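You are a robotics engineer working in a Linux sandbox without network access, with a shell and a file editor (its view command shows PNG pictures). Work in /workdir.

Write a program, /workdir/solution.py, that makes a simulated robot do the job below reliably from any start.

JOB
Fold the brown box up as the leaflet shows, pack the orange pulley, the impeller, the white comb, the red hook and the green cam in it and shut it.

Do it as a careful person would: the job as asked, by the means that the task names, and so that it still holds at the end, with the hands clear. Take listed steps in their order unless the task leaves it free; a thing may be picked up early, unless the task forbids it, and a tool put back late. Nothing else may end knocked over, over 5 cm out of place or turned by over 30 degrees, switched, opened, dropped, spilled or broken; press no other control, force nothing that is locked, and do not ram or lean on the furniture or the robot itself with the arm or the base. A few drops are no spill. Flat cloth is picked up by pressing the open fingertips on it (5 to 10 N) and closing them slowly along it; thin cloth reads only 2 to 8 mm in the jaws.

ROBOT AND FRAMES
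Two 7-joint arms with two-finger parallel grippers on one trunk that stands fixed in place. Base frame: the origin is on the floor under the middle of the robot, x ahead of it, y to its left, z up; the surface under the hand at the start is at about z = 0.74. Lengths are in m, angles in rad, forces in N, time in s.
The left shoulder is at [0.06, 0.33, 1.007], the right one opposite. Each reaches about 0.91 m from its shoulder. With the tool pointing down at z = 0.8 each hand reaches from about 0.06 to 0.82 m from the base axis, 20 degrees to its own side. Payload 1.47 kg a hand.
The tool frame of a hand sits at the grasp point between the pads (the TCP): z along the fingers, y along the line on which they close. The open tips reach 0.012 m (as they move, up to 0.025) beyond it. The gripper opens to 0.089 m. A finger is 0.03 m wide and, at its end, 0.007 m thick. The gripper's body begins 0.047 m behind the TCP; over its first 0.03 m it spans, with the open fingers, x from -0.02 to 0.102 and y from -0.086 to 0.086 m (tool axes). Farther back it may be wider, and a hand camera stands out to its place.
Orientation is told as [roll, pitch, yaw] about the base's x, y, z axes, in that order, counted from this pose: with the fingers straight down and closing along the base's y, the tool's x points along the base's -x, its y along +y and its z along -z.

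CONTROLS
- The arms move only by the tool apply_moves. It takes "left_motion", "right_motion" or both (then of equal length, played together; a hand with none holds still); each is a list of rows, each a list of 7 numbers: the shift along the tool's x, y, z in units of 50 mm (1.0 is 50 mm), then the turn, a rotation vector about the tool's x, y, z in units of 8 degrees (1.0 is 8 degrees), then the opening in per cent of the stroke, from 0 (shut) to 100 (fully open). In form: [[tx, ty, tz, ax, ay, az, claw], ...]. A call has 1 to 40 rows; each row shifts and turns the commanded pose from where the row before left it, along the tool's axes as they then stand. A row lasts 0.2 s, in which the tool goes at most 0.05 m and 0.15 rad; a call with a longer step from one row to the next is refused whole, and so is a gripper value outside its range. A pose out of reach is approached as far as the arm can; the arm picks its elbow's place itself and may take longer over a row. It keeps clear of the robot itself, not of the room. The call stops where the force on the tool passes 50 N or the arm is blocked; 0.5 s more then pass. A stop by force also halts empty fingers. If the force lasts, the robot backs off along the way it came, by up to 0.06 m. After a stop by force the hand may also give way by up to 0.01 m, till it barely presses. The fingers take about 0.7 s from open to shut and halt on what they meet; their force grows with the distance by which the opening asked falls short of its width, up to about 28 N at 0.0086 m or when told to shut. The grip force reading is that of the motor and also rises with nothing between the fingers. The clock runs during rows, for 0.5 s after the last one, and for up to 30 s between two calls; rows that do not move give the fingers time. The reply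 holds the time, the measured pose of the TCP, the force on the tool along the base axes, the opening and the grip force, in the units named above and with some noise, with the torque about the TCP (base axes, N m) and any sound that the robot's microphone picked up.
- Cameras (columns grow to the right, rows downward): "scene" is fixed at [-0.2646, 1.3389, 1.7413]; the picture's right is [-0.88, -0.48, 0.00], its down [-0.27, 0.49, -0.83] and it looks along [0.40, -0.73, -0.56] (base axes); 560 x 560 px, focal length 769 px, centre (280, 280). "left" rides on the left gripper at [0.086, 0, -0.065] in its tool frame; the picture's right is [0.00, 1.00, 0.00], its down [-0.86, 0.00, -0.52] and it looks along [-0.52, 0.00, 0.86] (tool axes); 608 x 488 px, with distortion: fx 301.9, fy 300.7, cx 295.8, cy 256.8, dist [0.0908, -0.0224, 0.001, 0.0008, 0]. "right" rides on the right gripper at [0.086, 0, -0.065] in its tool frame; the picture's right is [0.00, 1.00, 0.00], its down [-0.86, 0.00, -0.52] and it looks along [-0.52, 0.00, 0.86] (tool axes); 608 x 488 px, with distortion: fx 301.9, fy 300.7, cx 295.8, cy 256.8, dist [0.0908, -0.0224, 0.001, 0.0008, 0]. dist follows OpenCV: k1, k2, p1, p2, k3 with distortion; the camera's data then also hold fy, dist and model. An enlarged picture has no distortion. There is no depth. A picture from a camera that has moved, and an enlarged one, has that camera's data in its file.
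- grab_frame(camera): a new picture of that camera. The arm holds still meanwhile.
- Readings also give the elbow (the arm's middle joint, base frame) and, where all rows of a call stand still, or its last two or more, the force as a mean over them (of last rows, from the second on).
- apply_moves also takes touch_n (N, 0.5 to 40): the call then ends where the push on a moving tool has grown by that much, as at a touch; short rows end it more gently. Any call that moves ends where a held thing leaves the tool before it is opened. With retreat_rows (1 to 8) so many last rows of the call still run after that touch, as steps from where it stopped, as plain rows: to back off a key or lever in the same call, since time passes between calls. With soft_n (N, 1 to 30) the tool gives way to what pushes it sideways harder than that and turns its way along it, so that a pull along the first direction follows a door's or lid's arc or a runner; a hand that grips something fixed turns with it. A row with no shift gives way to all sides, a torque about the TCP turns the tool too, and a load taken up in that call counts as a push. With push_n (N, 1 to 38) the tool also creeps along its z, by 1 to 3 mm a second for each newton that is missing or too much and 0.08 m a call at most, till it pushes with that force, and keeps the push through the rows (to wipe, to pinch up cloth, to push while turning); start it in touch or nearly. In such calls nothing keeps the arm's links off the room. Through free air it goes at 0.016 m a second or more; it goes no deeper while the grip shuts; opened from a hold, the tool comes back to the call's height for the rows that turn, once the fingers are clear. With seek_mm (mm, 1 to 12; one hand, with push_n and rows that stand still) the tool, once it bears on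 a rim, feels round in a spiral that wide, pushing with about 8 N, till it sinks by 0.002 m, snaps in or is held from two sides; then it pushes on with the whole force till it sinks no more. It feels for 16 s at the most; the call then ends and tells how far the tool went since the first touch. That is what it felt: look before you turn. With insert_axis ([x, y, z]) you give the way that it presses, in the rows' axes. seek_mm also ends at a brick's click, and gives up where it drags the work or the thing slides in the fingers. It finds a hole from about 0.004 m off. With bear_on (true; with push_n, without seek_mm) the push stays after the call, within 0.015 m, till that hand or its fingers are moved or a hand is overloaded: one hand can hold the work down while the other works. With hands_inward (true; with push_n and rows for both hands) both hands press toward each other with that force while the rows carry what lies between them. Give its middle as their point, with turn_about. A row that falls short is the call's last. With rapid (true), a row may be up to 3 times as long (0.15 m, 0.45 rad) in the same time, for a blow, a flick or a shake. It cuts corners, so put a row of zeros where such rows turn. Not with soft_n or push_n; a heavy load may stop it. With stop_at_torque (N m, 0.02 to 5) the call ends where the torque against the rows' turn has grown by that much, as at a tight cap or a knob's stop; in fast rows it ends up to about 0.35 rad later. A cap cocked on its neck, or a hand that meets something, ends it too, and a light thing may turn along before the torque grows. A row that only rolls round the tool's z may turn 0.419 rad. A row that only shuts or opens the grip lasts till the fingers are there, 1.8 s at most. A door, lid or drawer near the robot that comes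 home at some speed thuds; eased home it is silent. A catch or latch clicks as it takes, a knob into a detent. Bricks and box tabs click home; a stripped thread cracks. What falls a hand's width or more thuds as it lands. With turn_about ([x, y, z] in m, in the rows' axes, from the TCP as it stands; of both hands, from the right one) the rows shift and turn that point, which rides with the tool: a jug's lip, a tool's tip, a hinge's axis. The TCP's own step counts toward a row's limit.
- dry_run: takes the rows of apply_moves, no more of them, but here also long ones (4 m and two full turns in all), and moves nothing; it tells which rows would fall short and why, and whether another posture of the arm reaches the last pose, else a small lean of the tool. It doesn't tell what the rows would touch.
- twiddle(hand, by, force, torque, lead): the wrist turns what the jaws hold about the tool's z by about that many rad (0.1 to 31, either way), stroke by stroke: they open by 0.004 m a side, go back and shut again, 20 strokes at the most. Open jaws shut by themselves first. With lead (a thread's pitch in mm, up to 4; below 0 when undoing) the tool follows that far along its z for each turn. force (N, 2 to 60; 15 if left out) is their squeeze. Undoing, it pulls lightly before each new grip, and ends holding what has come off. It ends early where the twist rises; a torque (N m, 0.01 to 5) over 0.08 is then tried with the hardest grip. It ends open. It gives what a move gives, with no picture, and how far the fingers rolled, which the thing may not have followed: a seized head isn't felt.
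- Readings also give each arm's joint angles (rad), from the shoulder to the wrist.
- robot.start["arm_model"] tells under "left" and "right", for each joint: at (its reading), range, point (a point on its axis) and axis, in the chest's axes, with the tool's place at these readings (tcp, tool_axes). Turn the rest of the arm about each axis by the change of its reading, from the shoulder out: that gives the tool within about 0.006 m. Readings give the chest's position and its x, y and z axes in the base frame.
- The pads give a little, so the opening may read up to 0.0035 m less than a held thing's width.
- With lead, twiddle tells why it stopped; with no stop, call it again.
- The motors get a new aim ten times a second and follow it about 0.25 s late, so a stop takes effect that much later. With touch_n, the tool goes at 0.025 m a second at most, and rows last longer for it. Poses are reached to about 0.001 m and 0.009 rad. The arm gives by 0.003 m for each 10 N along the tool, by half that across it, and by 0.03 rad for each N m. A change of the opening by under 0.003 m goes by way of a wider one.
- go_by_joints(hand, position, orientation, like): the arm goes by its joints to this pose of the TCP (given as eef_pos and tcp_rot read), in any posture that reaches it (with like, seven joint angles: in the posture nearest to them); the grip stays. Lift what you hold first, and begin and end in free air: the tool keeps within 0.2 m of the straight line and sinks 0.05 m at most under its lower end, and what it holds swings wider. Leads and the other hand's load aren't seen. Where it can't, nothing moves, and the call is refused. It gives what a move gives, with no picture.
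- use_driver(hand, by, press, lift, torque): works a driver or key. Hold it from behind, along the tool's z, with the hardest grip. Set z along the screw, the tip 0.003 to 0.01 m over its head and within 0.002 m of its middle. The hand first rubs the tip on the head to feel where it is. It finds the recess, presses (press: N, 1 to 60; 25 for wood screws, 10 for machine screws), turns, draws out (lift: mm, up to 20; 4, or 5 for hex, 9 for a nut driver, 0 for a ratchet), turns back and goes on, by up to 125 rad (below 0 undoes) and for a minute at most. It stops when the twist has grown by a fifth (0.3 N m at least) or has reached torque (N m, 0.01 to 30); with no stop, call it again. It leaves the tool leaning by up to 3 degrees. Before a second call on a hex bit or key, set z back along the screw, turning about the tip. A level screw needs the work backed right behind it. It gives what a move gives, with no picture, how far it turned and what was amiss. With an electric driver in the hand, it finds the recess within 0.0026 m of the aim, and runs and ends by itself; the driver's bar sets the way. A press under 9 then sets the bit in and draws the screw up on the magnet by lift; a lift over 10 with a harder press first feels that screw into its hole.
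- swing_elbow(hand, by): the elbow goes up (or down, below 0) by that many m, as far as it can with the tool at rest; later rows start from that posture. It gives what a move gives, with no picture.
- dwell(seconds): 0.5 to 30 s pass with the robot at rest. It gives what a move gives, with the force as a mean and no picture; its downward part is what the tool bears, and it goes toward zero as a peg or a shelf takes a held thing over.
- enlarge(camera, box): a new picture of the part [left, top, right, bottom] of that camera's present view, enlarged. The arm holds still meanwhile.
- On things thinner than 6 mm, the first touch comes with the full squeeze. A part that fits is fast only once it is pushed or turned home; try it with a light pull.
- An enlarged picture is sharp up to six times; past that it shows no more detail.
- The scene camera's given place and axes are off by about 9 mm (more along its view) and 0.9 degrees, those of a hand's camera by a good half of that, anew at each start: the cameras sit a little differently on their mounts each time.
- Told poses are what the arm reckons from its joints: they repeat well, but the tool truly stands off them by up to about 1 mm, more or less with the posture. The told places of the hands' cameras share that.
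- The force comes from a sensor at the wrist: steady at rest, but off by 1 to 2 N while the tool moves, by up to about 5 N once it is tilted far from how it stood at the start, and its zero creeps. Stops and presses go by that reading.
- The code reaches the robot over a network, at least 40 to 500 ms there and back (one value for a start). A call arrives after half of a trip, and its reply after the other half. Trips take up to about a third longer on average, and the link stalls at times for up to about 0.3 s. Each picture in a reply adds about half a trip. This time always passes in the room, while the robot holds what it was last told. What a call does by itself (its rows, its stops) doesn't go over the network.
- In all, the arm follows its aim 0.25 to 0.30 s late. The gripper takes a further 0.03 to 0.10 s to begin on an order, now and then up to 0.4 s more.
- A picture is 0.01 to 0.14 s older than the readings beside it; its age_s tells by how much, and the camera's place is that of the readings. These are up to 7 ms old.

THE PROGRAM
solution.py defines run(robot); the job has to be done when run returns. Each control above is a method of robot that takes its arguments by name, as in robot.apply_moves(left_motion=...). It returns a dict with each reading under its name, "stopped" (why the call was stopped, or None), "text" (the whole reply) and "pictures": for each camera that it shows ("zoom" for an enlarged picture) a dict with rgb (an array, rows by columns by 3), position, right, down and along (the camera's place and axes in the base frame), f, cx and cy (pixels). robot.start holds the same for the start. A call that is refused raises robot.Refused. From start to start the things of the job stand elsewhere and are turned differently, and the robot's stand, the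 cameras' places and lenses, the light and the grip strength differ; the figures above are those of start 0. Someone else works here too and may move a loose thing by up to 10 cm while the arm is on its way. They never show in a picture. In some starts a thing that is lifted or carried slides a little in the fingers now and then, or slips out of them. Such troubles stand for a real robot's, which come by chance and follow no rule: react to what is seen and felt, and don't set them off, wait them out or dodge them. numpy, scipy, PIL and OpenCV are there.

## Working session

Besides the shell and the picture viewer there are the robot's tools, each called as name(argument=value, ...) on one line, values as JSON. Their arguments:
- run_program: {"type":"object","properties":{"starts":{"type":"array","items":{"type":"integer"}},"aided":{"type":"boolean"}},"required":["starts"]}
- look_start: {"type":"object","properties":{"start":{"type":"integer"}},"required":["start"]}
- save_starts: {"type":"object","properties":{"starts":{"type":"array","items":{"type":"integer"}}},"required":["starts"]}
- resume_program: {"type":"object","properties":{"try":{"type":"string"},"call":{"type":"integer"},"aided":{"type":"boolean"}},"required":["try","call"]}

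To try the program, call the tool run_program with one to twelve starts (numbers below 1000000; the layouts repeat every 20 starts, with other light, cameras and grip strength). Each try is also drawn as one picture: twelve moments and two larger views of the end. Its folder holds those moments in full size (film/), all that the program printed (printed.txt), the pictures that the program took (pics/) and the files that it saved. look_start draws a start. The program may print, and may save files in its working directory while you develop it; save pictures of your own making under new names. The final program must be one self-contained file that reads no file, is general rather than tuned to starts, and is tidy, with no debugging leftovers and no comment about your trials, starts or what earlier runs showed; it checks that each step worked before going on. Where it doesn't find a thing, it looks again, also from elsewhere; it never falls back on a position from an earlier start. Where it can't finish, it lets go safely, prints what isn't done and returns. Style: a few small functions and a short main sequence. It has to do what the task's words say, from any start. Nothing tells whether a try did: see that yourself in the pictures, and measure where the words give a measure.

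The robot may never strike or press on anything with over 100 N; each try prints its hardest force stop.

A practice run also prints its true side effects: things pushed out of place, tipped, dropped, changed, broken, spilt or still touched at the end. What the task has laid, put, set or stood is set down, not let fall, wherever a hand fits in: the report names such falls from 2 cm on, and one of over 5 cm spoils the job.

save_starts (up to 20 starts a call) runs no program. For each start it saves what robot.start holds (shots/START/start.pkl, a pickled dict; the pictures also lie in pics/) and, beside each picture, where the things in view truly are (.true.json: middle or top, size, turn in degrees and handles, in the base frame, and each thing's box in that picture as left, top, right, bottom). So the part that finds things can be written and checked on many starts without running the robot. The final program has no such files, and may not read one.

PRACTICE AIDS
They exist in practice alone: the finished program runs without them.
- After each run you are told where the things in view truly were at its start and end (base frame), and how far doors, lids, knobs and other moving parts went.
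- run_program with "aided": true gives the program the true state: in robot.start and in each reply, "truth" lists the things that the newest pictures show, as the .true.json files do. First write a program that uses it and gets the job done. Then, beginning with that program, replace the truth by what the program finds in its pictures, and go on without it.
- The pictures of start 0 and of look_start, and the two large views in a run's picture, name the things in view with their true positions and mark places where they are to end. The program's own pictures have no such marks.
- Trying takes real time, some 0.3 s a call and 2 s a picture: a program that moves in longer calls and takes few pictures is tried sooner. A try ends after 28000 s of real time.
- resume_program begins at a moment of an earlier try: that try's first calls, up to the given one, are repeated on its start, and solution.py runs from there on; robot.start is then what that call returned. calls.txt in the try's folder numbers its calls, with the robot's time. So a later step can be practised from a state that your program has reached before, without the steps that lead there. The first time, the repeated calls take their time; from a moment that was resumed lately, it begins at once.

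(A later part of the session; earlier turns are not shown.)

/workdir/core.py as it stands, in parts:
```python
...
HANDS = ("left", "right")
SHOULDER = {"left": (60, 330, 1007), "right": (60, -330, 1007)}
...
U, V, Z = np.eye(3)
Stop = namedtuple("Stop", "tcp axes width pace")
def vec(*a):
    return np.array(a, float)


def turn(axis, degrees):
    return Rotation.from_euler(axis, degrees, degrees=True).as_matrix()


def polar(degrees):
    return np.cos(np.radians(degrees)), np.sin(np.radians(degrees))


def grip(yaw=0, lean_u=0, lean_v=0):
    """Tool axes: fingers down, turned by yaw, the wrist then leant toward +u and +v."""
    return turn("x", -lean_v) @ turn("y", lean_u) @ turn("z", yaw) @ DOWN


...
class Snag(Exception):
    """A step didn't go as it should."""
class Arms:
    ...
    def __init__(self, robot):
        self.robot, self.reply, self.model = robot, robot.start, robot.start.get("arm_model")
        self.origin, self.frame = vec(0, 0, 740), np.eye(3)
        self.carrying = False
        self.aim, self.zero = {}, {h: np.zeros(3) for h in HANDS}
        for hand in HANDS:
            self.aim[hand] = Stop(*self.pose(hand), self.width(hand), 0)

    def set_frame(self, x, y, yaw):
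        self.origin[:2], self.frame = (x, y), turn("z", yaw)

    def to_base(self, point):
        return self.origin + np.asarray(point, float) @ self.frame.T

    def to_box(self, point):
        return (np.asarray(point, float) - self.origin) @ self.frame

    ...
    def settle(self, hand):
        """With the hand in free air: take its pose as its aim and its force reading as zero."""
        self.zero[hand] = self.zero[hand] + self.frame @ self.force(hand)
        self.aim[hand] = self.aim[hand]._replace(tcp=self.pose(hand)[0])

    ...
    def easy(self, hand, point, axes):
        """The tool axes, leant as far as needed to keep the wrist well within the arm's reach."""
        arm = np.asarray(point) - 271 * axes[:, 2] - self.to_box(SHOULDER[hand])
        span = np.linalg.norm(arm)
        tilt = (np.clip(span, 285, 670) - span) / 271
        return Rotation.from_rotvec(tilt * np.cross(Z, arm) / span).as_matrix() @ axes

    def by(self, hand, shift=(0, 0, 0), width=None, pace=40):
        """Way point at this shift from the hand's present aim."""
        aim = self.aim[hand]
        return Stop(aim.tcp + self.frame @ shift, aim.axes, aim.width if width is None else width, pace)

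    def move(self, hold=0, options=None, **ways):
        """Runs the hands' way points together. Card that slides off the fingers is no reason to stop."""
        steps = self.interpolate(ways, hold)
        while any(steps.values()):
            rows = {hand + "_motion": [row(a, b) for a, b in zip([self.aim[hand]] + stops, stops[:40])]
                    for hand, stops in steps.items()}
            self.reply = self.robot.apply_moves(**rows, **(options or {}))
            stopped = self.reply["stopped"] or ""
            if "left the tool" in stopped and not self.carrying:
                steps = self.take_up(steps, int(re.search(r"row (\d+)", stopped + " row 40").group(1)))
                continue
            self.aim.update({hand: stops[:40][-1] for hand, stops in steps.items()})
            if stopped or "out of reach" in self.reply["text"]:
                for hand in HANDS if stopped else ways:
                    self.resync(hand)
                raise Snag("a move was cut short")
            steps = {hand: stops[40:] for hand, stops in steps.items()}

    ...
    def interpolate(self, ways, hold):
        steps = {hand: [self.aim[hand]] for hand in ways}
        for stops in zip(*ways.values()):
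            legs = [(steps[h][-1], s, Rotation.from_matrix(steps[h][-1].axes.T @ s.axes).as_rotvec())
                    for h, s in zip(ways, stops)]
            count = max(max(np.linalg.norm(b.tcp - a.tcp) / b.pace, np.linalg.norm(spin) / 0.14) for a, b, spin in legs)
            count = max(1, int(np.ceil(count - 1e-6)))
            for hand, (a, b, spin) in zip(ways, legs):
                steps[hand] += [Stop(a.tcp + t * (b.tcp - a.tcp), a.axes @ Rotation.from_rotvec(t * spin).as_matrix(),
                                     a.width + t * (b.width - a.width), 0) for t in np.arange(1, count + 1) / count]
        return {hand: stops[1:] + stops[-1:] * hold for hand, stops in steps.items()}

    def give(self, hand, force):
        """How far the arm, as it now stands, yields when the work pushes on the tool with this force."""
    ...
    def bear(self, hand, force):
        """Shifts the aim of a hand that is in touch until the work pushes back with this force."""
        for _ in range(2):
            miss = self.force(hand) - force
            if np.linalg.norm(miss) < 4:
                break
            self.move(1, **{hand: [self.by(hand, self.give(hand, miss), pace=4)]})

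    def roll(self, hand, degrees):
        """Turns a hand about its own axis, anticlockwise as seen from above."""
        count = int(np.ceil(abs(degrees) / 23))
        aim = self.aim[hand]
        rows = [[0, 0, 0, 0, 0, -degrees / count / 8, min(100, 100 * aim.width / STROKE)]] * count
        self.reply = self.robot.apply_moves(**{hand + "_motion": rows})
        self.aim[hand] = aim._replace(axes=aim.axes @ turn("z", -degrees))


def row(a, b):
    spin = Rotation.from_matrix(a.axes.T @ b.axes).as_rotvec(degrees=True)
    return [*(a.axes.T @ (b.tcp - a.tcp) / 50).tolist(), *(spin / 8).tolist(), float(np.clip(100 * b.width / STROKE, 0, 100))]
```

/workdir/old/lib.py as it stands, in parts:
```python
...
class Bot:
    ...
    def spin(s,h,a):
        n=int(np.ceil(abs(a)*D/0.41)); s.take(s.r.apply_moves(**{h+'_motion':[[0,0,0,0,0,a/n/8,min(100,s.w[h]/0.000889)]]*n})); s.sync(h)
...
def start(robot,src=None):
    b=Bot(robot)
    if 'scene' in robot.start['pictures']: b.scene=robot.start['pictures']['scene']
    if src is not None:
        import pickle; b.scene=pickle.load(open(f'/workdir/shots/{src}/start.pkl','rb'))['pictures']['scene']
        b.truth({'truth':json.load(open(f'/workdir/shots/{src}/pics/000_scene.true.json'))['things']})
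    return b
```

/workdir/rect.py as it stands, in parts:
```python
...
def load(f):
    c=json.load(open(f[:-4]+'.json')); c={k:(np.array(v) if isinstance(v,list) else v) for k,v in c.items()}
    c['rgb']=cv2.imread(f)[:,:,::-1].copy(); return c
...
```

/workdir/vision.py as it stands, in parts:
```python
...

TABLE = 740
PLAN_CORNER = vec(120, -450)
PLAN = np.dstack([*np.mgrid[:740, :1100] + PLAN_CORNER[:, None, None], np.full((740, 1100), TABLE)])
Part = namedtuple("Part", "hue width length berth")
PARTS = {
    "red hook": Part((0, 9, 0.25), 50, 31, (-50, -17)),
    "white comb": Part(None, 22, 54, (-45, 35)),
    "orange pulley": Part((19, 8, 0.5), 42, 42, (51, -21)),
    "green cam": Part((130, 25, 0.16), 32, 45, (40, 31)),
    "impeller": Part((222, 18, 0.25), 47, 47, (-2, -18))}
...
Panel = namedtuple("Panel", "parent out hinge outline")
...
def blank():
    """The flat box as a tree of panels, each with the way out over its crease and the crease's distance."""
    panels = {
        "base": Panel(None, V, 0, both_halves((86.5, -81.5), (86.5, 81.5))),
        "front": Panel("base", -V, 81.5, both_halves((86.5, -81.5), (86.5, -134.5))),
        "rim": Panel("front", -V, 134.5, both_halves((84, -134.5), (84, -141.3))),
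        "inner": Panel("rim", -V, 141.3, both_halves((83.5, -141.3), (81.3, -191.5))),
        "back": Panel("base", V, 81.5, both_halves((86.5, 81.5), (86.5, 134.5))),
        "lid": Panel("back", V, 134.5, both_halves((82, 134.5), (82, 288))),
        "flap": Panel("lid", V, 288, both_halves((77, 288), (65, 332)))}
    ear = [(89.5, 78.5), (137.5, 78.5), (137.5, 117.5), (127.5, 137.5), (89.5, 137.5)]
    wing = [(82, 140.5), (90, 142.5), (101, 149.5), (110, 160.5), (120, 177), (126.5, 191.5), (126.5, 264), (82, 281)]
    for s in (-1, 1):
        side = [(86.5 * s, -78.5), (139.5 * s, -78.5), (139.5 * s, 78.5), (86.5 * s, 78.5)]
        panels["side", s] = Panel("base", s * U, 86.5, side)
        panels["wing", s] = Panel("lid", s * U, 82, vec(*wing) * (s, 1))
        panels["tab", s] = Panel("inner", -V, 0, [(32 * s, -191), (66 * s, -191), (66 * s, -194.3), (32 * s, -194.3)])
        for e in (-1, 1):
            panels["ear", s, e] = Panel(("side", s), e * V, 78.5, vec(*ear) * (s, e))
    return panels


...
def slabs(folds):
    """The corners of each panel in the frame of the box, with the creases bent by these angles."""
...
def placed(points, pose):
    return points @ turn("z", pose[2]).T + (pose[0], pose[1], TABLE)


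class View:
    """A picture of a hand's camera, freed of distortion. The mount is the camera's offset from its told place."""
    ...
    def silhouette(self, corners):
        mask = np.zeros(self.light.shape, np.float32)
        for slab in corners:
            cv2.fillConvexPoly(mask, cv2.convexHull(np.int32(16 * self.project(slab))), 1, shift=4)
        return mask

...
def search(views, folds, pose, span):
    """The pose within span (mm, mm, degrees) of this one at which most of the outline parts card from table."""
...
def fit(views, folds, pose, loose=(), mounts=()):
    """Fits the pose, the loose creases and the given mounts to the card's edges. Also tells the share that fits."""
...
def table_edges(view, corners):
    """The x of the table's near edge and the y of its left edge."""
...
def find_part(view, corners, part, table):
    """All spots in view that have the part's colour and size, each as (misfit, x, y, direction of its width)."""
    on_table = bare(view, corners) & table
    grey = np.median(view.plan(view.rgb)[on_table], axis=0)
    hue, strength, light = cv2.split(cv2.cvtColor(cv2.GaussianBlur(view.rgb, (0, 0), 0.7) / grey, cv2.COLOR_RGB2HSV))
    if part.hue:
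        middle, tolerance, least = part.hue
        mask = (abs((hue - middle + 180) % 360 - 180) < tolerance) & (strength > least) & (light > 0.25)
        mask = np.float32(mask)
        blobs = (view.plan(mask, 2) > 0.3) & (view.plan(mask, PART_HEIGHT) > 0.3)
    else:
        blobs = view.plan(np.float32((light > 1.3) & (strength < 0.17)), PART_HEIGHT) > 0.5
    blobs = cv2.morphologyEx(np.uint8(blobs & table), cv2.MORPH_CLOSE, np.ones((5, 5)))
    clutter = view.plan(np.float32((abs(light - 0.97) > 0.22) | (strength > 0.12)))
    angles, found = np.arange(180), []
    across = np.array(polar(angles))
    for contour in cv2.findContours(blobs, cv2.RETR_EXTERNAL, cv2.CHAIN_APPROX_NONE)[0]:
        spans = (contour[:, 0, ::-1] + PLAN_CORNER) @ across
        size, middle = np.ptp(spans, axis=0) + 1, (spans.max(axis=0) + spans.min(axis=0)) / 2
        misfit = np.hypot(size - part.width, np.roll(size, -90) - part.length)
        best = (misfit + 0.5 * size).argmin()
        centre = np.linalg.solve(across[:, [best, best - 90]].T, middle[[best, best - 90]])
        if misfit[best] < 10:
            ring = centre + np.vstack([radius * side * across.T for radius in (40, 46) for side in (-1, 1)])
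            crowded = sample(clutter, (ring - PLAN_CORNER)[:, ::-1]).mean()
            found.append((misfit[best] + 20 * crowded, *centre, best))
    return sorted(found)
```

```bash
cd /workdir; cp steps.py old/steps5.py; cp core.py old/core5.py; cp dev.py old/dev5.py; python - <<'E'
s=open('core.py').read()
i=s.index('    def roll(self'); j=s.index('def row(a, b)')
s=s[:i]+'''    def heading(self, hand, stop, wound=180):
        """A way point's yaw, counted so that the wrist is wound as near as may be to this far off its end stop."""
        side = 1 if hand == "left" else -1
        arm, ahead = stop.tcp - SHOULDER[hand], -stop.axes[:, 0]
        bearing, yaw = np.degrees(np.arctan2([arm[1], ahead[1]], [arm[0], ahead[0]]))
        return bearing + side * (wound - 180 + (side * (yaw - bearing) - wound + 180) % 360)

    def yaw(self, hand):
        return self.heading(hand, self.aim[hand], 180 + np.degrees(self.reply[hand + "_joint angles"][6]))

    def travel(self, **goals):
        """Takes hands through free air to way points, turning them the way round that their wrists allow."""
        ways = {}
        for hand, goal in goals.items():
            aim, yaws = self.aim[hand], (self.yaw(hand), self.heading(hand, goal))
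            upright = [turn("z", -yaw) @ stop.axes for yaw, stop in zip(yaws, (aim, goal))]
            tilt = Rotation.from_matrix(upright[0].T @ upright[1]).as_rotvec()
            ways[hand] = [goal._replace(tcp=aim.tcp + t * (goal.tcp - aim.tcp),
                                        axes=turn("z", np.interp(t, (0, 1), yaws)) @ upright[0]
                                        @ Rotation.from_rotvec(t * tilt).as_matrix()) for t in (1 / 3, 2 / 3, 1)]
        self.move(**ways)

    def rise(self, hand, height):
        return self.by(hand, max(0, height - self.tip(hand)[2]) * Z)


def rows_needed(a, b, spin):
    way = np.linalg.norm(b.tcp - a.tcp)
    rolls_only = way + np.linalg.norm(spin[:2]) < 1e-6
    return int(np.ceil(max(way / b.pace, np.linalg.norm(spin) / (0.4 if rolls_only else 0.14), 1) - 1e-6))


'''+s[j:]
s=s.replace('''            count = max(max(np.linalg.norm(b.tcp - a.tcp) / b.pace, np.linalg.norm(spin) / 0.14) for a, b, spin in legs)
            count = max(1, int(np.ceil(count - 1e-6)))
''','''            count = max(rows_needed(*leg) for leg in legs)
''')
s=s.replace('''robot.start.get("arm_model")''','''robot.start["arm_model"]''')
s=s.replace('''    def move(self, hold=0, options=None, **ways):
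        """Runs the hands' way points together. Card that slides off the fingers is no reason to stop."""
''','''    def touch(self, hand, stop, newtons):
        """Moves a hand toward a way point and tells whether it met something on the way."""
        try:
            self.move(options={"touch_n": newtons}, **{hand: [stop]})
        except Snag:
            if "touch" in (self.reply["stopped"] or ""):
                return True
            raise
        return False

    def move(self, hold=0, options=None, **ways):
        """Runs the hands' way points together. Card that slides off the fingers is no reason to stop."""
''')
s=s.replace('''            stopped = self.reply["stopped"] or ""
''','''            self.clicks += self.reply["text"].count("click")
            stopped = self.reply["stopped"] or ""
''').replace("self.carrying = False\n","self.carrying, self.clicks = False, 0\n",1)
open('core.py','w').write(s)

s=open('vision.py').read()
s=s.replace('''"base": Panel(None, V, 0,''','''"base": Panel(None, -V, -81.5,''')
s+='''

def scan(view, folds, pose, name):
    """The angle of a crease at which the box's silhouette best covers the card in the picture."""
    def cover(angle):
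        return view.silhouette([placed(slab, pose) for slab in slabs({**folds, name: angle})])

    card = view.warmth > np.median(view.warmth[cover(folds[name]) * view.clear > 0]) - 0.2
    return min(range(0, 116, 5), key=lambda a: (abs(cover(a) - card) * view.clear).sum() + 2 * abs(a - folds[name]))


class Box:
    """What the pictures have shown of the box: its pose on the table and the angle of each crease."""

    def __init__(self, arms):
        self.arms, self.pose, self.folds = arms, None, {}
        self.mounts = {hand: np.zeros(6) for hand in HANDS}

    def view(self, hand):
        return View(self.arms.robot.grab_frame(camera=hand)["pictures"][hand], self.mounts[hand])

    def corners(self):
        return [placed(slab, self.pose) for slab in slabs(self.folds)]

    def believe(self, pose, folds, share):
        """Takes a fit for true if most of the outline bears it out."""
        if share > 0.7:
            self.pose, self.folds = pose, folds
            self.arms.set_frame(*pose)
        return share > 0.7

    def track(self, view, loose=()):
        """Finds the box near where it was, else farther off, and measures the loose creases."""
        for span in ((0, 0, 0), (32, 32, 9), (136, 136, 36)):
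            pose = fit([view], self.folds, search([view], self.folds, self.pose, span))[0]
            folds = dict(self.folds)
            for name in loose:
                folds[name] = scan(view, folds, pose, name)
            if self.believe(*fit([view], folds, pose, loose)):
                return True
        return False
'''
s=s.replace("if misfit[best] < 10:","if misfit[best] < 10:").replace("return sorted(found)","return sorted(spot for spot in found if spot[0] < 14)")
open('vision.py','w').write(s)
E
cat > steps.py <<'E'
from vision import *


def park(arms, left=90, right=None, middle=0):
    """Takes the hands up and apart to either side of this v, and turns them to these yaws."""
    spots = {"left": vec(0, middle + 250, 220), "right": vec(0, middle - 200, 220)}
    kept = {hand: arms.frame.T @ grip(arms.yaw(hand)) for hand in HANDS}
    arms.move(**{hand: [arms.rise(hand, 150), arms.at(spots[hand], kept[hand])] for hand in HANDS})
    arms.travel(**{hand: arms.at(spots[hand], kept[hand] if yaw is None else grip(yaw))
                   for hand, yaw in zip(HANDS, (left, right))})


def look(arms, box, expected=None, middle=0):
    """Looks down on the box, measures where it is and the creases that should have moved, and gives the view."""
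    box.folds.update(expected or {})
    park(arms, middle=middle)
    for shift in ((0, 0, 320), (30, 40, 400), (-30, -40, 400)):
        arms.move(left=[arms.at(middle * V + shift, grip(90, 0, 18), offset=CAMERA)])
        view = box.view("left")
        if box.track(view, list(expected or {})):
            return view
    raise Snag("the box isn't seen as it should be")


def demand(box, least, *names):
    for name in names:
        if box.folds[name] < least:
            raise Snag(f"the crease {name} stands at {box.folds[name]:.0f} degrees")


def survey(arms, box):
    """Views the blank with each camera from two sides, which also tells how the cameras sit on the hands."""
    for height in (0, 40, -30):
        def at(x, y, z, axes):
            return arms.at((x, y, z + height), axes)

        arms.travel(left=at(400, 190, 300, grip(0, 15)), right=at(430, -170, 280, grip(0, 10)))
        views = [box.view("left"), box.view("right")]
        arms.travel(left=at(440, 200, 250, grip(180, -10)))
        views.append(box.view("left"))
        arms.travel(left=at(400, 450, 280, grip(180)), right=at(400, 0, 300, grip(0, 15, -10)))
        views.append(box.view("right"))
        arms.travel(right=at(440, 50, 250, grip(180, -10, -10)))
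        views.append(box.view("right"))
        pose = search([views[0], views[3]], {}, vec(440, 120, 0), (176, 176, 51))
        if box.believe(*fit(views, {}, pose, mounts=list(box.mounts.values()))):
            box.table = table_edges(views[0], box.corners())
            for view in views:
                box.note_parts(view)
            return
    raise Snag("the blank isn't found")


def free_y(box, x, ys, liked, zones):
    """The y for the box's middle, near the liked one, that keeps these zones (u, v, half sizes) free of parts."""
    def worth(y):
        gaps = [np.linalg.norm(np.maximum(abs(spot[1:3] - (x + u, y + v)) - half, 0))
                for spot in box.parts.values() for u, v, *half in zones]
        return min(gaps + [32]) - 0.02 * abs(y - liked)
    return max(ys, key=worth)


def place_blank(arms, box):
    """Drags the blank with both hands till it lies square to the robot, with table all round its sides."""
    x = max(box.table[0] + 163, 375)
    y = free_y(box, x, range(170, 241, 5), 180, [(0, -97, 87, 97), (0, 0, 140, 138), (0, -212, 20, 20), (0, 0, 178, 20)])
    spots = {"left": (115 * V, grip(180, 0, 15)), "right": (-110 * V, grip(-15, 0, -15))}
    for _ in range(4):
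        if np.all(abs(box.pose - (x, y, 0)) < (7, 10, 3)):
            return
        arms.move(right=[arms.at((0, -200, 220), arms.frame.T @ arms.aim["right"].axes)])
        arms.travel(**{hand: arms.at(spot * 1.5 + 150 * Z, axes) for hand, (spot, axes) in spots.items()})
        for hand, (spot, axes) in spots.items():
            hold_down(arms, hand, spot, axes, newtons=8)
        grips = {hand: arms.to_box(arms.aim[hand].tcp) for hand in HANDS}
        ways = {hand: [] for hand in HANDS}
        for pose in np.linspace(box.pose, (x, y, 0), 5)[1:]:
            arms.set_frame(*pose)
            for hand in HANDS:
                ways[hand].append(Stop(arms.to_base(grips[hand]), arms.frame @ spots[hand][1], 0, 12))
        arms.move(**ways)
        arms.move(**{hand: [arms.by(hand, 12 * Z, pace=6)] for hand in HANDS})
        box.pose = vec(x, y, 0)
        look(arms, box)
    raise Snag("the blank doesn't slide into place")


def hold_down(arms, hand, point, axes, width=0, brace=(0, 0, 0), newtons=25):
    force = newtons * Z + brace
    arms.move(**{hand: [arms.at(point + 85 * Z, axes, width), arms.at(point + 12 * Z, axes, width)]})
    arms.settle(hand)
    card = point + 3 * Z
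    arms.move(1, **{hand: [arms.at(card, axes, width, 4), arms.at(card - 0.8 * arms.give(hand, force), axes, width, 4)]})
    arms.bear(hand, force)


def let_up(arms, hand):
    tip, axes, width = arms.tip(hand), arms.frame.T @ arms.aim[hand].axes, arms.aim[hand].width
    width += 8 * (width > 0)
    arms.move(**{hand: [arms.by(hand, 4 * Z, width), arms.at(tip + 3 * Z, axes, width, 5),
                        arms.at(tip + 90 * Z, axes, width)]})


def press_edge(arms, hand, hinge, out, length, axes, newtons):
    """Sets a shut hand on the table and presses it against a panel's edge. Gives a maker of way points for it."""
    nose, slack = (-15 * np.sign(axes[:, 0] @ out), -4 * np.sign(axes[2, 1]), 0), 0

    def at(distance, z, pace=40, load=0, lift=0):
        point = hinge + (distance + slack) * out + z * Z - arms.give(hand, load * out + lift * Z)
        return arms.at(point, axes, 0, pace, nose)

    arms.move(**{hand: [at(length + 7, 85), at(length + 7, 6)]})
    arms.settle(hand)
    arms.move(1, **{hand: [at(length + 7, -0.7, 3), at(length, -0.7, 3), at(length, -0.7, 2.5, newtons)]})
    arms.bear(hand, newtons * out + 2 * Z)
    slack = (arms.aim[hand].tcp - at(length, 0, 0, newtons).tcp) @ arms.frame @ out
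    return at


def fold_panel(arms, hand, hinge, out, length, axes, angle):
    """Raises a flat panel a little by its edge, gets under it and holds it bent far over, as card springs back."""
    at, lever = press_edge(arms, hand, hinge, out, length, axes, 13), 0.8 * length
    way = [at(length * c, length * s, 4, 13) for c, s in map(polar, (8, 16, 24, 32))]
    way += [at(length + 8, length * 0.53, 8), at(length + 8, 1, 15), at(length, 1, 5, 10)]
    way += [at(length * c, length * s - 10, 6, 10) for c, s in map(polar, range(20, 56, 7))]
    way += [at(lever * c + 1.5 * s, lever * s - 1.5 * c, 10, 6) for c, s in map(polar, np.linspace(70, angle - 20, 5))]
    c, s = polar(angle)
    arms.move(22, **{hand: way + [at(lever * c, lever * s + 3, 4, 10 * s, -10 * c)]})
    arms.move(**{hand: [at(-15, 50, 15), at(10, 90, 20)]})


def fold_edgewise(arms, s, middle, half_width, length, lean, angle):
    """Folds the panel on the near (-1) or far (1) edge of the base or the lid, which the other hand holds down."""
    hand, holder = HANDS[::s]
    park(arms, 180, 0, 0.9 * middle)
    hold_down(arms, holder, middle * V - 45 * s * U, grip(90 - 90 * s, 0, -25 * s), brace=-4 * s * U)
    fold_panel(arms, hand, middle * V + half_width * s * U, s * U, length, grip(90 + 90 * s, 0, lean * s), angle)
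    let_up(arms, holder)


def fold_side(arms, box, s):
    fold_edgewise(arms, s, 0, 86.5, 53, 15, 147)
    look(arms, box, {("side", s): 85})
    demand(box, 72, ("side", s))


def fold_wing(arms, box, s):
    fold_edgewise(arms, s, 227, 82, 44.5, 20, 155)
    look(arms, box, {("wing", s): 94}, 200)
    demand(box, 84, ("wing", s))


def sweep_ear(arms, hand, s, e, axes):
    """Sweeps an ear round with one finger and pinches it against its side to crease it."""
    def at(du, dv, z=20, width=0, pace=15):
        point, finger = vec(s * (86.5 + du), e * (78.5 + dv), z), (0, -np.sign(s * axes[0, 1]) * (width / 2 + 4), 0)
        return arms.at(point, arms.easy(hand, point + s * width / 2 * U, axes), width, pace, finger)

    arms.move(12, **{hand: [at(48, 35, 90, pace=40), at(48, 35, pace=25), at(48, 35), at(18, 58), at(0, 61), at(-23, 55),
                            at(-40, 38), at(-42, 34, 20, 76, 1.2), at(-46, 15, 20, 76), at(-42, -10, 20, 76),
                            at(-24, -25, 20, 26, 3)]})
    arms.move(**{hand: [at(-76, -25, 20, 84, 8), at(-66, -25, 20, 84, 6), at(-66, -25, 90, 84, 30)]})


def fold_ears(arms, box, e):
    """Folds in the two ears at the front (-1) or the back (1)."""
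    hand, holder = HANDS[::e]
    park(arms, 270, 90)
    hold_down(arms, holder, (-70 if e > 0 else 45) * V, grip(180 - 90 * e, 0, -10 * e), 50)
    for s in (-1, 1):
        sweep_ear(arms, hand, s, e, grip(180 + 90 * e, 0, 8 * e))
    let_up(arms, holder)
    look(arms, box, {("ear", -1, e): 85, ("ear", 1, e): 85})
    demand(box, 55, ("ear", -1, e), ("ear", 1, e))


def raise_front(arms):
    at = press_edge(arms, "right", -81.5 * V, -V, 110, grip(90), 11)
    arc = [(11, 109.7, 10), (22, 109, 8), (33, 108.5, 6), (45, 108, 5), (57, 107, 4), (68, 106, 4), (81, 105, 4), (90, 103, 4)]
    way = [at(np.sqrt(radius ** 2 - z ** 2), z, 4, load) for z, radius, load in arc]
    arms.move(10, right=way + [at(30, 96, 6, 3), at(12, 98, 6, 3), at(-3, 97, 6, 3)])
    arms.move(right=[at(40, 98, 15), at(80, 90, 15), at(115, 85, 20)])


def roll_front(arms):
    """One finger backs the front wall while the other rolls the inner wall over the ears and down."""
    def jaws(outer, inner, pace=6):
        a, b = (vec(0, -81.5 - distance, z) for distance, z in (outer, inner))
        lean = np.degrees(np.arctan2(b[2] - a[2], b[1] - a[1]))
        return arms.at((a + b) / 2, grip(180, 0, -lean), np.linalg.norm(b - a), pace)

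    arms.move(right=[jaws((138, 50), (103, 85), 20), jaws((123, 40), (88, 75), 10)])
    arms.settle("right")
    arms.move(right=[jaws((88, 50), (53, 85)), jaws((53, 60), (18, 95)), jaws((25, 62), (-10, 97))])
    for outer, inner in [((13, 49), (-24, 84)), ((7, 40), (-27, 68)), ((5, 35), (-24, 57)), ((4, 30), (-21, 50)),
                         ((3, 27), (-21, 40)), ((2.5, 20), (-26, 28)), ((2.5, 12), (-33, 14)), ((2, 12), (-24, 12)),
                         ((1.5, 13), (-16, 13)), ((1.5, 13), (-9, 13))]:
        arms.move(1, right=[jaws(outer, inner)])
        if arms.force("right")[2] > 32:
            raise Snag("the inner wall jams")
    arms.move(2, right=[arms.at((0, -78, 13), grip(180), 0, 4)])
    arms.move(right=[arms.at((0, -78, z), grip(180), 30, pace) for z, pace in ((18, 4), (20, 4), (75, 40))])


def fold_front(arms, box):
    park(arms, 270, 90)
    hold_down(arms, "left", 45 * V, grip(270, 0, 10), 50)
    arms.clicks = 0
    raise_front(arms)
    roll_front(arms)
    arms.move(2, right=[arms.by("right", width=0, pace=1), arms.at((0, -74, 75), grip(180)),
                        arms.at((0, -74, 60), grip(180), 0, 5), arms.at((0, -74, 51), grip(180), 0, 2)])
    arms.move(right=[arms.at((0, -74, 100), grip(180))])
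    let_up(arms, "left")
    box.folds.update({name: 90 for s in (-1, 1) for name in (("side", s), ("ear", s, -1))}, rim=81)
    look(arms, box, {"front": 90, "inner": 98})
    if arms.clicks < 2:
        raise Snag("the tabs haven't clicked")


def slide_tray(arms, box):
    """Draws the tray along by its front wall till the lid and its flap lie well on the table."""
    x, last = box.pose[0], int(min(130, box.table[1] - 360))
    y = free_y(box, x, range(last, min(last, 20) - 1, -5), 50, [(0, 0, 90, 85), (0, -102, 20, 20), (0, 227, 165, 20)])
    for _ in range(3):
        if abs(box.pose[1] - y) < 10:
            return
        park(arms, right=180)
        wall = vec(0, -78, 30)
        arms.move(right=[arms.at(wall + 60 * Z, grip(180), 40), arms.at(wall, grip(180), 40, 20), arms.at(wall, grip(180))])
        box.pose = vec(x, y, 0)
        arms.set_frame(x, y - 4, 0)
        arms.move(right=[arms.at(wall, grip(180), 0, 15), arms.at(wall, grip(180), 40), arms.at(wall, grip(180), 40),
                         arms.at(wall + 70 * Z, grip(180), 40)])
        look(arms, box)
    raise Snag("the tray doesn't slide")


def fold_back(arms, box):
    """Creases the back wall by pinning it and tipping the tray up. The tray stays tipped and the lid flat."""
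    park(arms, 180, 90)
    hold_down(arms, "left", vec(-8, 108, 0), grip(180, 0, 35), brace=4 * V)
    at = press_edge(arms, "right", 81.5 * V, -V, 164.5, grip(90), 9)

    def arc(angles, load, radius=164.5):
        return [at(radius * c - 6 * s, radius * s + 6 * c, 10, load * c, load * s) for c, s in map(polar, angles)]

    arms.move(15, right=arc(range(0, 91, 9), 9))
    arms.move(right=arc((80, 70, 60), 6) + arc([50], 0, 170) + arc([45], 0, 200))
    let_up(arms, "left")
    look(arms, box, {"base": 38, "back": 38}, 120)
    demand(box, 25, "back")


def fold_flap(arms, box):
    """Folds the flap only part way, so that its spring will hold it against the front wall."""
    park(arms, 270, 0, 200)
    hold_down(arms, "right", 190 * V, grip(0, 0, -25), brace=-4 * V)
    fold_panel(arms, "left", 288 * V, V, 44, grip(270), 103)
    let_up(arms, "right")
    look(arms, box, {"flap": 63}, 230)
    demand(box, 50, "flap")


def lower_tray(arms, box):
    park(arms, 180, 90, 150)
    arc = [vec(0, 81.5 - 160 * c + 56 * s, 1.5 + 160 * s + 56 * c) for c, s in map(polar, range(60, -1, -10))]
    arms.move(right=[arms.at(point, grip(90), 0, 15) for point in arc])
    look(arms, box, {"base": 0, "back": box.folds["back"]}, 40)
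    if box.folds["base"] > 6:
        raise Snag("the tray is still tipped")


def hand_for(point):
    spans = [np.linalg.norm(point[:2] - SHOULDER[hand][:2]) for hand in HANDS]
    return "left" if spans[1] > max(675, spans[0]) else "right"


def grasp_pose(arms, box, name, hand):
    """Where the tips and the tool's axes go to grip a part, with the camera on the robot's side where possible."""
    part, (_, x, y, across) = PARTS[name], box.parts[name]
    bearing = np.degrees(np.arctan2(y - SHOULDER[hand][1], x - SHOULDER[hand][0]))
    yaws = np.arange(0, 360, 10) if part.width == part.length else across + vec(90, 270)
    others = [spot[1:3] for other, spot in box.parts.items() if other != name] + [vec(9e3, 0)]

    def worth(yaw):
        fingers = [(x, y) + side * (part.width / 2 + 15) * vec(*polar(yaw + 90)) for side in (-1, 1)]
        room = min(np.linalg.norm(finger - other) for finger in fingers for other in others)
        return min(room, 55) / 10 + polar(yaw - bearing + (20 if hand == "right" else -20))[0]

    point = arms.to_box((x, y, TABLE))
    axes = arms.easy(hand, point, arms.frame.T @ grip(max(yaws, key=worth)))
    return point + (2.5 + 15 * abs(axes[2, 0]) + part.width / 2 * abs(axes[2, 1])) * Z, axes


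def seek_part(arms, box, name):
    """Looks over the table from one place after another till the part is seen."""
    park(arms)
    for x, y, yaw in ((420, -170, -10), (560, -120, -10), (350, -200, -90), (520, 0, -10), (480, -200, -180)):
        arms.travel(right=arms.at(arms.to_box((x, y, TABLE + 270)), arms.frame.T @ grip(yaw), 88))
        if name in box.note_parts(box.view("right")):
            return
    if name not in box.note_parts(look(arms, box, middle=40)):
        raise Snag(f"the {name} isn't found")


def pick(arms, box, name):
    """Hovers over the part till it is seen to lie still under the fingers, then grips and lifts it."""
    width, hand = PARTS[name].width, "right"
    for _ in range(6):
        if name not in box.parts:
            seek_part(arms, box, name)
        known = box.parts[name]
        if hand != hand_for(known[1:3]):
            hand = hand_for(known[1:3])
            park(arms, 0, middle=-60)
        point, axes = grasp_pose(arms, box, name, hand)
        arms.move(**{hand: [arms.rise(hand, 110)]})
        arms.travel(**{hand: arms.at(point + 110 * Z, axes, 88)})
        del box.parts[name]
        if name in box.note_parts(box.view(hand)) and np.linalg.norm(box.parts[name][1:3] - known[1:3]) < 8:
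            break
    else:
        raise Snag(f"the {name} isn't found")
    point, axes = grasp_pose(arms, box, name, hand)
    arms.travel(**{hand: arms.at(point + 40 * Z, axes, width + 18)})
    if arms.touch(hand, arms.at(point, axes, width + 18, 5), 6) and arms.tip(hand)[2] > point[2] + 5:
        raise Snag(f"the fingers don't get round the {name}")
    arms.move(2, **{hand: [arms.at(point, axes, width)._replace(width=0)]})
    arms.carrying = True
    arms.move(**{hand: [arms.by(hand, 72 * Z, pace=15)]})
    if arms.width(hand) < 12:
        raise Snag(f"the {name} isn't gripped")
    return hand


def set_down(arms, hand, name):
    part, width = PARTS[name], arms.width(hand)
    axes = grip(0 if abs(arms.yaw(hand)) < 100 else 180)

    def at(z, pace):
        return arms.at((*part.berth, z), axes, width, pace)._replace(width=0)

    arms.travel(**{hand: at(78, 30)})
    arms.touch(hand, at(1, 5), 5)
    if arms.tip(hand)[2] > 22 or arms.width(hand) < 12:
        raise Snag(f"the {name} doesn't get down into the box")
    arms.carrying = False
    arms.move(1, **{hand: [arms.by(hand, width=width + 9)]})
    arms.move(**{hand: [arms.by(hand, 25 * Z, pace=10), arms.by(hand, 100 * Z)]})


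def packed(arms, box, name):
    return name in box.parts and np.all(abs(arms.to_box((*box.parts[name][1:3], 0))[:2] - 2 * V[:2]) < (62, 52))


def pack(arms, box):
    for name in PARTS:
        if not packed(arms, box, name):
            park(arms, right=0)
            hand = pick(arms, box, name)
            set_down(arms, hand, name)
    box.parts.clear()
    box.note_parts(look(arms, box, middle=20))
    for name in PARTS:
        if not packed(arms, box, name):
            raise Snag(f"the {name} isn't in the box")


def shut_lid(arms, box):
    """The left hand spans back wall and lid and rolls them shut. The right backs the box and tucks the flap in."""
    def span(distance, z, lean, pace=10):
        return arms.at((0, 81.5 + distance, z), grip(180, 0, lean), 60, pace, (0, -30, 0))

    def face(v, z, lean=0, pace=10):
        return arms.at((0, v, z), grip(90, 0, lean), 0, pace, (-15, 0, 0))

    park(arms, 180, 90, 60)
    arms.move(left=[span(250, 150, 45, 40), span(250, 38, 72, 20)], right=[face(-110, 110, -25, 40), face(-100, 40, -25, 20)])
    arms.move(left=[span(60, 35, 72, 20), span(36, 35, 72), span(18, 42, 72), span(-1, 45, 72)], right=[face(-83, 40, -25)] * 4)
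    arms.move(left=[span(-1, 45, 29, 6)])
    arms.move(right=[face(-115, 45, -25), face(-115, 60), face(-72, 60, 0, 4)])
    arms.move(left=[span(-1, 45, 15, 3)])
    arms.move(right=[face(-95, 62), face(-95, 50, -20), face(-83, 45, -20)])
    arms.move(10, left=[span(-1, 45, 6, 3), span(-1, 45, -4, 2)])
    arms.move(left=[arms.by("left", (0, 5, 6), 68, 3), arms.by("left", (0, 30, 120), 68, 8)])
    arms.move(right=[face(-100, 50, -20), face(-100, 150, -20)])
    box.folds.update({("ear", -1, 1): 90, ("ear", 1, 1): 90})
    look(arms, box, {"back": 90, "lid": 92, "flap": 88})
    demand(box, 85, "back", "lid")
    demand(box, 70, "flap")


STEPS = [
    ("find the blank", survey),
    ("square the blank", place_blank),
    ("fold the near side", fold_side, -1),
    ("fold the far side", fold_side, 1),
    ("fold the back ears", fold_ears, 1),
    ("fold the front ears", fold_ears, -1),
    ("fold and lock the front wall", fold_front),
    ("draw the lid onto the table", slide_tray),
    ("fold the back wall", fold_back),
    ("fold the near wing", fold_wing, -1),
    ("fold the far wing", fold_wing, 1),
    ("fold the lid's flap", fold_flap),
    ("set the tray level", lower_tray),
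    ("pack the parts", pack),
    ("shut the lid", shut_lid)]
E
python - <<'E'
s=open('/workdir/vision.py').read()
s=s.replace('''        self.arms, self.pose, self.folds = arms, None, {}
''','''        self.arms, self.pose, self.folds, self.table, self.parts = arms, None, {}, None, {}
''').replace('''"""What the pictures have shown of the box: its pose on the table and the angle of each crease."""''','''"""What the pictures have shown: the box's pose and creases, the table's edges and where the parts lie."""''')
s+='''
    def note_parts(self, view):
        """Notes where the parts in this view lie and gives their names."""
        (near, left), corners, seen = self.table, self.corners(), []
        table = (PLAN[..., 0] > near) & (PLAN[..., 0] < near + 460) & (PLAN[..., 1] < left)
        for name, part in PARTS.items():
            for spot in find_part(view, corners, part, table)[:1]:
                if name not in self.parts or spot[0] < self.parts[name][0] + 3:
                    self.parts[name] = vec(*spot)
                    seen.append(name)
        return seen
'''
s=s.replace("TABLE = 740\n","TABLE = 740\nCAMERA = (86, 0, -89)\n",1)
open('/workdir/vision.py','w').write(s)
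E
cat > dev.py <<'E'
import sys,json,pickle,inspect,time,traceback,os
import core,vision,steps
from steps import *
np.set_printoptions(precision=1,suppress=True,linewidth=200)
f=lambda v,n=0:'('+' '.join(f'{x:.{n}f}' for x in v)+')'
short=lambda n:''.join(w[0] for w in n.split()[2:])
class Spy:
    """wraps the robot: counts calls, logs"""
    def __init__(s,r,base=0): s.r=r; s.start=r.start; s.Refused=r.Refused; s.n=base; s.truth={}
    def __getattr__(s,k):
        def call(**a):
            r=getattr(s.r,k)(**a); s.n+=1
            if k=='grab_frame': s.truth={t['name']:t for t in r.get('truth',[])}
            return r
        return call
LOG=open('log.txt','w')
def log(*a,show=False):
    print(*a,file=LOG,flush=True)
    if show: print(*a)
class Dev(Arms):
    verbose=False
    def move(s,hold=0,options=None,**ways):
        ok=False
        try: super().move(hold,options,**ways); ok=True
        finally:
            fr=[x for x in inspect.stack(0)[1:] if x.function not in('move','travel','touch')][0]; r=s.reply; o=f"#{s.robot.n}[{r['t']}] {fr.function}:{fr.lineno}"
            for h in ways: o+=f" {h[0].upper()}{f(s.tip(h),1)} e{f((s.pose(h)[0]-s.aim[h].tcp)@s.frame)} F{f(s.force(h))}"+(f" w{s.width(h):.1f}" if s.width(h)>0.2 else '')
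            extra=[l for l in r['text'].split('\n') if l and not l.startswith(('stops so far','left_','right_','chest','t:','left joints','right joints'))]
            log(o,*[e[:200] for e in extra],show=s.verbose or (not ok and not options))
    def peek(s,tag='',cam='left'):
        s.robot.grab_frame(camera=cam); log('   PEEK',tag,s.truth(),show=True)
    def truth(s):
        T=s.robot.truth; b=T.get('brown box')
        return (f(s.to_box(np.array(b['centre'])*1000))+f" {b['yaw']:.0f} {b['tilt']} " if b else '')+' '.join(short(n)+str(round(t['now'])) for n,t in sorted(T.items()) if 'now' in t and abs(t['now'])>1.4)
class DevBox(Box):
    def believe(s,pose,folds,share):
        ok=super().believe(pose,folds,share); nm=lambda k:k if isinstance(k,str) else k[0]+''.join('-+'[i>0] for i in k[1:])
        log(f'   FIT #{s.arms.robot.n} {share:.2f}',pose,' '.join(f'{nm(k)}{folds[k]:.0f}' for k in s.loose),'| true',s.arms.truth(),show=s.show or not ok)
        return ok
    loose=(); show=True
    def track(s,view,loose=()): s.loose=loose; return super().track(view,loose)
    def note_parts(s,view):
        seen=super().note_parts(view); T=s.arms.robot.truth
        log(f'   PARTS #{s.arms.robot.n}',*[n.split()[-1]+'m%.0f'%s.parts[n][0]+(f(np.r_[s.parts[n][1:3]-1000*np.array(T[n]['centre'][:2]),(s.parts[n][3]-T[n]['yaw']+45)%90-45]) if n in T else f(s.parts[n][1:])) for n in seen])
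        return seen
def setup(robot,src=None,k=None):
    """src: run folder to take the state before step k from"""
    if src:
        st=pickle.load(open(f'/workdir/runs/{src}/state{k}.pkl','rb')); robot.start['arm_model']=st['model']
        arms=Dev(Spy(robot,st['n'])); box=DevBox(arms); box.__dict__.update(st['box']); arms.zero=st['zero']; arms.set_frame(*box.pose)
    else: arms=Dev(Spy(robot)); box=DevBox(arms)
    return arms,box
def play(arms,box,first=0,last=99):
    for k,(name,step,*a) in enumerate(steps.STEPS):
        if not first<=k<=last: continue
        pickle.dump(dict(model=arms.model,n=arms.robot.n,zero=arms.zero,box={q:v for q,v in box.__dict__.items() if q!='arms'}),open(f'state{k}.pkl','wb'))
        log(f'STEP {k} #{arms.robot.n} t{arms.reply["t"]:.0f} {name}')
        try: step(arms,box,*a)
        except Snag as e:
            log('SNAG',k,name,e,[f'{x.name}:{x.lineno}' for x in traceback.extract_tb(e.__traceback__)][1:-2],show=True); return False
    return True
E
cat > solution.py <<'E'
import sys; sys.path.insert(0,'/workdir')
from dev import *
def run(robot):
    arms,box=setup(robot); play(arms,box)
E
python -c "import sys; sys.path.insert(0,'/workdir'); import os; os.chdir('/tmp'); import dev"
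```

```text
(no output)
```

run_program(starts=[10,0], aided=true)

```text
start 10: the program ran to its end; ended at 85 s after 40 calls; force stops 0; side effects: order box is still touched; picture: runs/055_start10/film.png
truly, at the start (base frame, m): brown box middle [0.4, 0.18, 0.741], turned 1.0 degrees; orange pulley middle [0.331, -0.085, 0.748], turned 23.0 degrees; brown box inside top [0.4, 0.182, 0.743], turned 1.0 degrees; impeller middle [0.444, -0.093, 0.748], turned 101.0 degrees; white comb middle [0.584, 0.038, 0.748], turned -97.0 degrees; red hook middle [0.455, -0.177, 0.748], turned 105.0 degrees; green cam middle [0.368, -0.194, 0.748], turned -44.0 degrees; brown box right side middle [0.513, 0.182, 0.741], turned to -0.0 degrees (shut 90.0, open 0.0); brown box right back ear middle [0.511, 0.29, 0.741], turned to 0.0 degrees (shut 90.0, open 0.0); brown box back wall middle [0.398, 0.288, 0.741], turned to -0.0 degrees (shut 90.0, open 0.0); yellow plug middle [0.434, -0.276, 0.745], turned -90.0 degrees; brown box right front ear middle [0.516, 0.075, 0.741], turned to -0.0 degrees (shut 90.0, open 0.0); brown box right lid wing middle [0.498, 0.397, 0.741], turned to 0.0 degrees (shut 90.0, open 0.0); brown box front wall middle [0.403, 0.072, 0.741], turned to -0.0 degrees (shut 90.0, open 0.0); yellow plug middle [0.434, -0.324, 0.745], turned -90.0 degrees; brown box lid middle [0.396, 0.391, 0.741], turned to 0.0 degrees (shut 90.0, open 0.0)
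truly, at the end (base frame, m): brown box middle [0.474, 0.237, 0.741], turned 0.0 degrees; orange pulley middle [0.331, -0.085, 0.748], turned 23.0 degrees; brown box inside top [0.474, 0.239, 0.743], turned 0.0 degrees; impeller middle [0.444, -0.093, 0.748], turned 101.0 degrees; white comb middle [0.584, 0.038, 0.748], turned -97.0 degrees; red hook middle [0.455, -0.177, 0.748], turned 105.0 degrees; green cam middle [0.368, -0.194, 0.748], turned -44.0 degrees; brown box right side middle [0.587, 0.238, 0.742], turned to 0.1 degrees (shut 90.0, open 0.0); brown box back wall middle [0.473, 0.346, 0.741], turned to 0.1 degrees (shut 90.0, open 0.0); brown box right back ear middle [0.586, 0.346, 0.742], turned to 0.1 degrees (shut 90.0, open 0.0); brown box front wall middle [0.475, 0.129, 0.741], turned to 0.0 degrees (shut 90.0, open 0.0); brown box right front ear middle [0.588, 0.131, 0.742], turned to 0.0 degrees (shut 90.0, open 0.0); brown box wall top middle [0.475, 0.099, 0.742], turned to 0.5 degrees (shut 90.0, open 0.0); brown box left front ear middle [0.362, 0.129, 0.742], turned to 0.1 degrees (shut 90.0, open 0.0); brown box left side middle [0.361, 0.237, 0.742], turned to 0.2 degrees (shut 90.0, open 0.0); brown box inner wall middle [0.475, 0.07, 0.742], turned to 0.0 degrees (shut 90.0, open 0.0)
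truly, parts that move: brown box right side turns from 90 (shut) to 0 (open) degrees: -0 at the start, -0 to 0.1 on the way, 0.1 at the end; brown box right back ear turns from 90 (shut) to 0 (open) degrees: 0 at the start, 0 to 0.1 on the way, 0.1 at the end; brown box back wall turns from 90 (shut) to 0 (open) degrees: -0 at the start, -0 to 0.1 on the way, 0.1 at the end; brown box right front ear turns from 90 (shut) to 0 (open) degrees: -0 at the start, -0 to -0 on the way, 0 at the end; brown box right lid wing turns from 90 (shut) to 0 (open) degrees: 0 at the start, 0 to 0.3 on the way, 0.3 at the end; brown box front wall turns from 90 (shut) to 0 (open) degrees: -0 at the start, -0 to -0 on the way, 0 at the end; brown box lid turns from 90 (shut) to 0 (open) degrees: 0 at the start, 0 to 0.1 on the way, 0 at the end; brown box left side turns from 90 (shut) to 0 (open) degrees: -0 at the start, -0 to 0.2 on the way, 0.2 at the end
   FIT #9 1.00 [400.9 179.2   1.1]  | true (-1 1 1) 1 0 
   FIT #22 1.00 [463.6 229.4   0.3]  | true (-1 -0 2) 0 0 
   FIT #34 0.99 [474.5 237.3   0.3]  | true (-0 -0 2) 0 0 
#40[84.9] press_edge:112 R(-105.1 -66.4 132.7) e(0 0 0) F(1 -0 0) right hand out of reach, approached as far as the arm can: row 6 (row 6: joint 1 at its end (1 is at the shoulder); short by 0.027 m and 0.017 rad)
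SNAG 2 fold the near side a move was cut short ['fold_side:142', 'fold_edgewise:137', 'fold_panel:122', 'press_edge:112']

start 0: the program ran to its end; ended at 34 s after 11 calls; force stops 0; side effects: none; picture: runs/055_start0/film.png
truly, at the start (base frame, m): brown box middle [0.451, 0.135, 0.741], turned 33.0 degrees; orange pulley middle [0.684, -0.104, 0.748], turned -110.0 degrees; brown box inside top [0.45, 0.136, 0.743], turned 33.0 degrees; impeller middle [0.348, -0.099, 0.748], turned -176.0 degrees; white comb middle [0.577, -0.171, 0.748], turned 38.0 degrees; red hook middle [0.481, -0.138, 0.748], turned -45.0 degrees; green cam middle [0.654, -0.028, 0.748], turned -107.0 degrees; yellow plug middle [0.534, -0.276, 0.745], turned -90.0 degrees; yellow plug middle [0.534, -0.324, 0.745], turned -90.0 degrees; brown box front wall middle [0.51, 0.045, 0.741], turned to -0.0 degrees (shut 90.0, open 0.0); brown box left side middle [0.356, 0.073, 0.741], turned to -0.0 degrees (shut 90.0, open 0.0); yellow lead middle [0.424, -0.3, 0.743]; brown box wall top middle [0.527, 0.02, 0.741], turned to -0.0 degrees (shut 90.0, open 0.0); brown box back wall middle [0.391, 0.225, 0.741], turned to -0.0 degrees (shut 90.0, open 0.0); brown box right side middle [0.545, 0.197, 0.741], turned to -0.0 degrees (shut 90.0, open 0.0); brown box left front ear middle [0.416, -0.017, 0.741], turned to -0.0 degrees (shut 90.0, open 0.0)
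truly, at the end (base frame, m): brown box middle [0.451, 0.135, 0.741], turned 33.0 degrees; orange pulley middle [0.684, -0.104, 0.748], turned -110.0 degrees; brown box inside top [0.45, 0.136, 0.743], turned 33.0 degrees; impeller middle [0.348, -0.099, 0.748], turned -176.0 degrees; white comb middle [0.577, -0.171, 0.748], turned 38.0 degrees; red hook middle [0.481, -0.138, 0.748], turned -45.0 degrees; green cam middle [0.654, -0.028, 0.748], turned -107.0 degrees; brown box inner wall middle [0.543, -0.005, 0.741], turned to -0.0 degrees (shut 90.0, open 0.0); brown box lid middle [0.335, 0.311, 0.741], turned to -0.0 degrees (shut 90.0, open 0.0); brown box wall top middle [0.527, 0.02, 0.741], turned to -0.0 degrees (shut 90.0, open 0.0); brown box back wall middle [0.391, 0.225, 0.741], turned to -0.0 degrees (shut 90.0, open 0.0); brown box front wall middle [0.51, 0.045, 0.741], turned to -0.0 degrees (shut 90.0, open 0.0); brown box right lid wing middle [0.419, 0.371, 0.741], turned to 0.0 degrees (shut 90.0, open 0.0); brown box left lid wing middle [0.247, 0.258, 0.741], turned to 0.0 degrees (shut 90.0, open 0.0); brown box lid flap middle [0.281, 0.394, 0.741], turned to 0.0 degrees (shut 90.0, open 0.0); brown box right front ear middle [0.604, 0.107, 0.741], turned to -0.0 degrees (shut 90.0, open 0.0)
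truly, parts that move: brown box front wall turns from 90 (shut) to 0 (open) degrees: -0 at the start, -0 to -0 on the way, -0 at the end; brown box left side turns from 90 (shut) to 0 (open) degrees: -0 at the start, -0 to -0 on the way, -0 at the end; brown box wall top turns from 90 (shut) to 0 (open) degrees: -0 at the start, -0 to -0 on the way, -0 at the end; brown box back wall turns from 90 (shut) to 0 (open) degrees: -0 at the start, -0 to -0 on the way, -0 at the end; brown box right side turns from 90 (shut) to 0 (open) degrees: -0 at the start, -0 to -0 on the way, -0 at the end; brown box left front ear turns from 90 (shut) to 0 (open) degrees: -0 at the start, -0 to -0 on the way, -0 at the end; brown box left back ear turns from 90 (shut) to 0 (open) degrees: 0 at the start, 0 to 0 on the way, 0 at the end; brown box right back ear turns from 90 (shut) to 0 (open) degrees: 0 at the start, 0 to 0 on the way, 0 at the end
   FIT #9 1.00 [451.5 134.6  33.2]  | true (-0 1 1) 33 0 
#11[34.1] place_blank:72 L(-0.1 172.2 149.6) e(0 0 0) F(-0 -0 -0) R(0.9 -166.7 151.4) e(0 0 0) F(0 -0 -0) right hand out of reach, approached as far as the arm can: row 27 (row 27: joint 3, 7 at its end (1 is at the shoulder); short by 0.002 m and 0.052 rad)
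SNAG 1 square the blank a move was cut short ['place_blank:72', 'travel:192']
```

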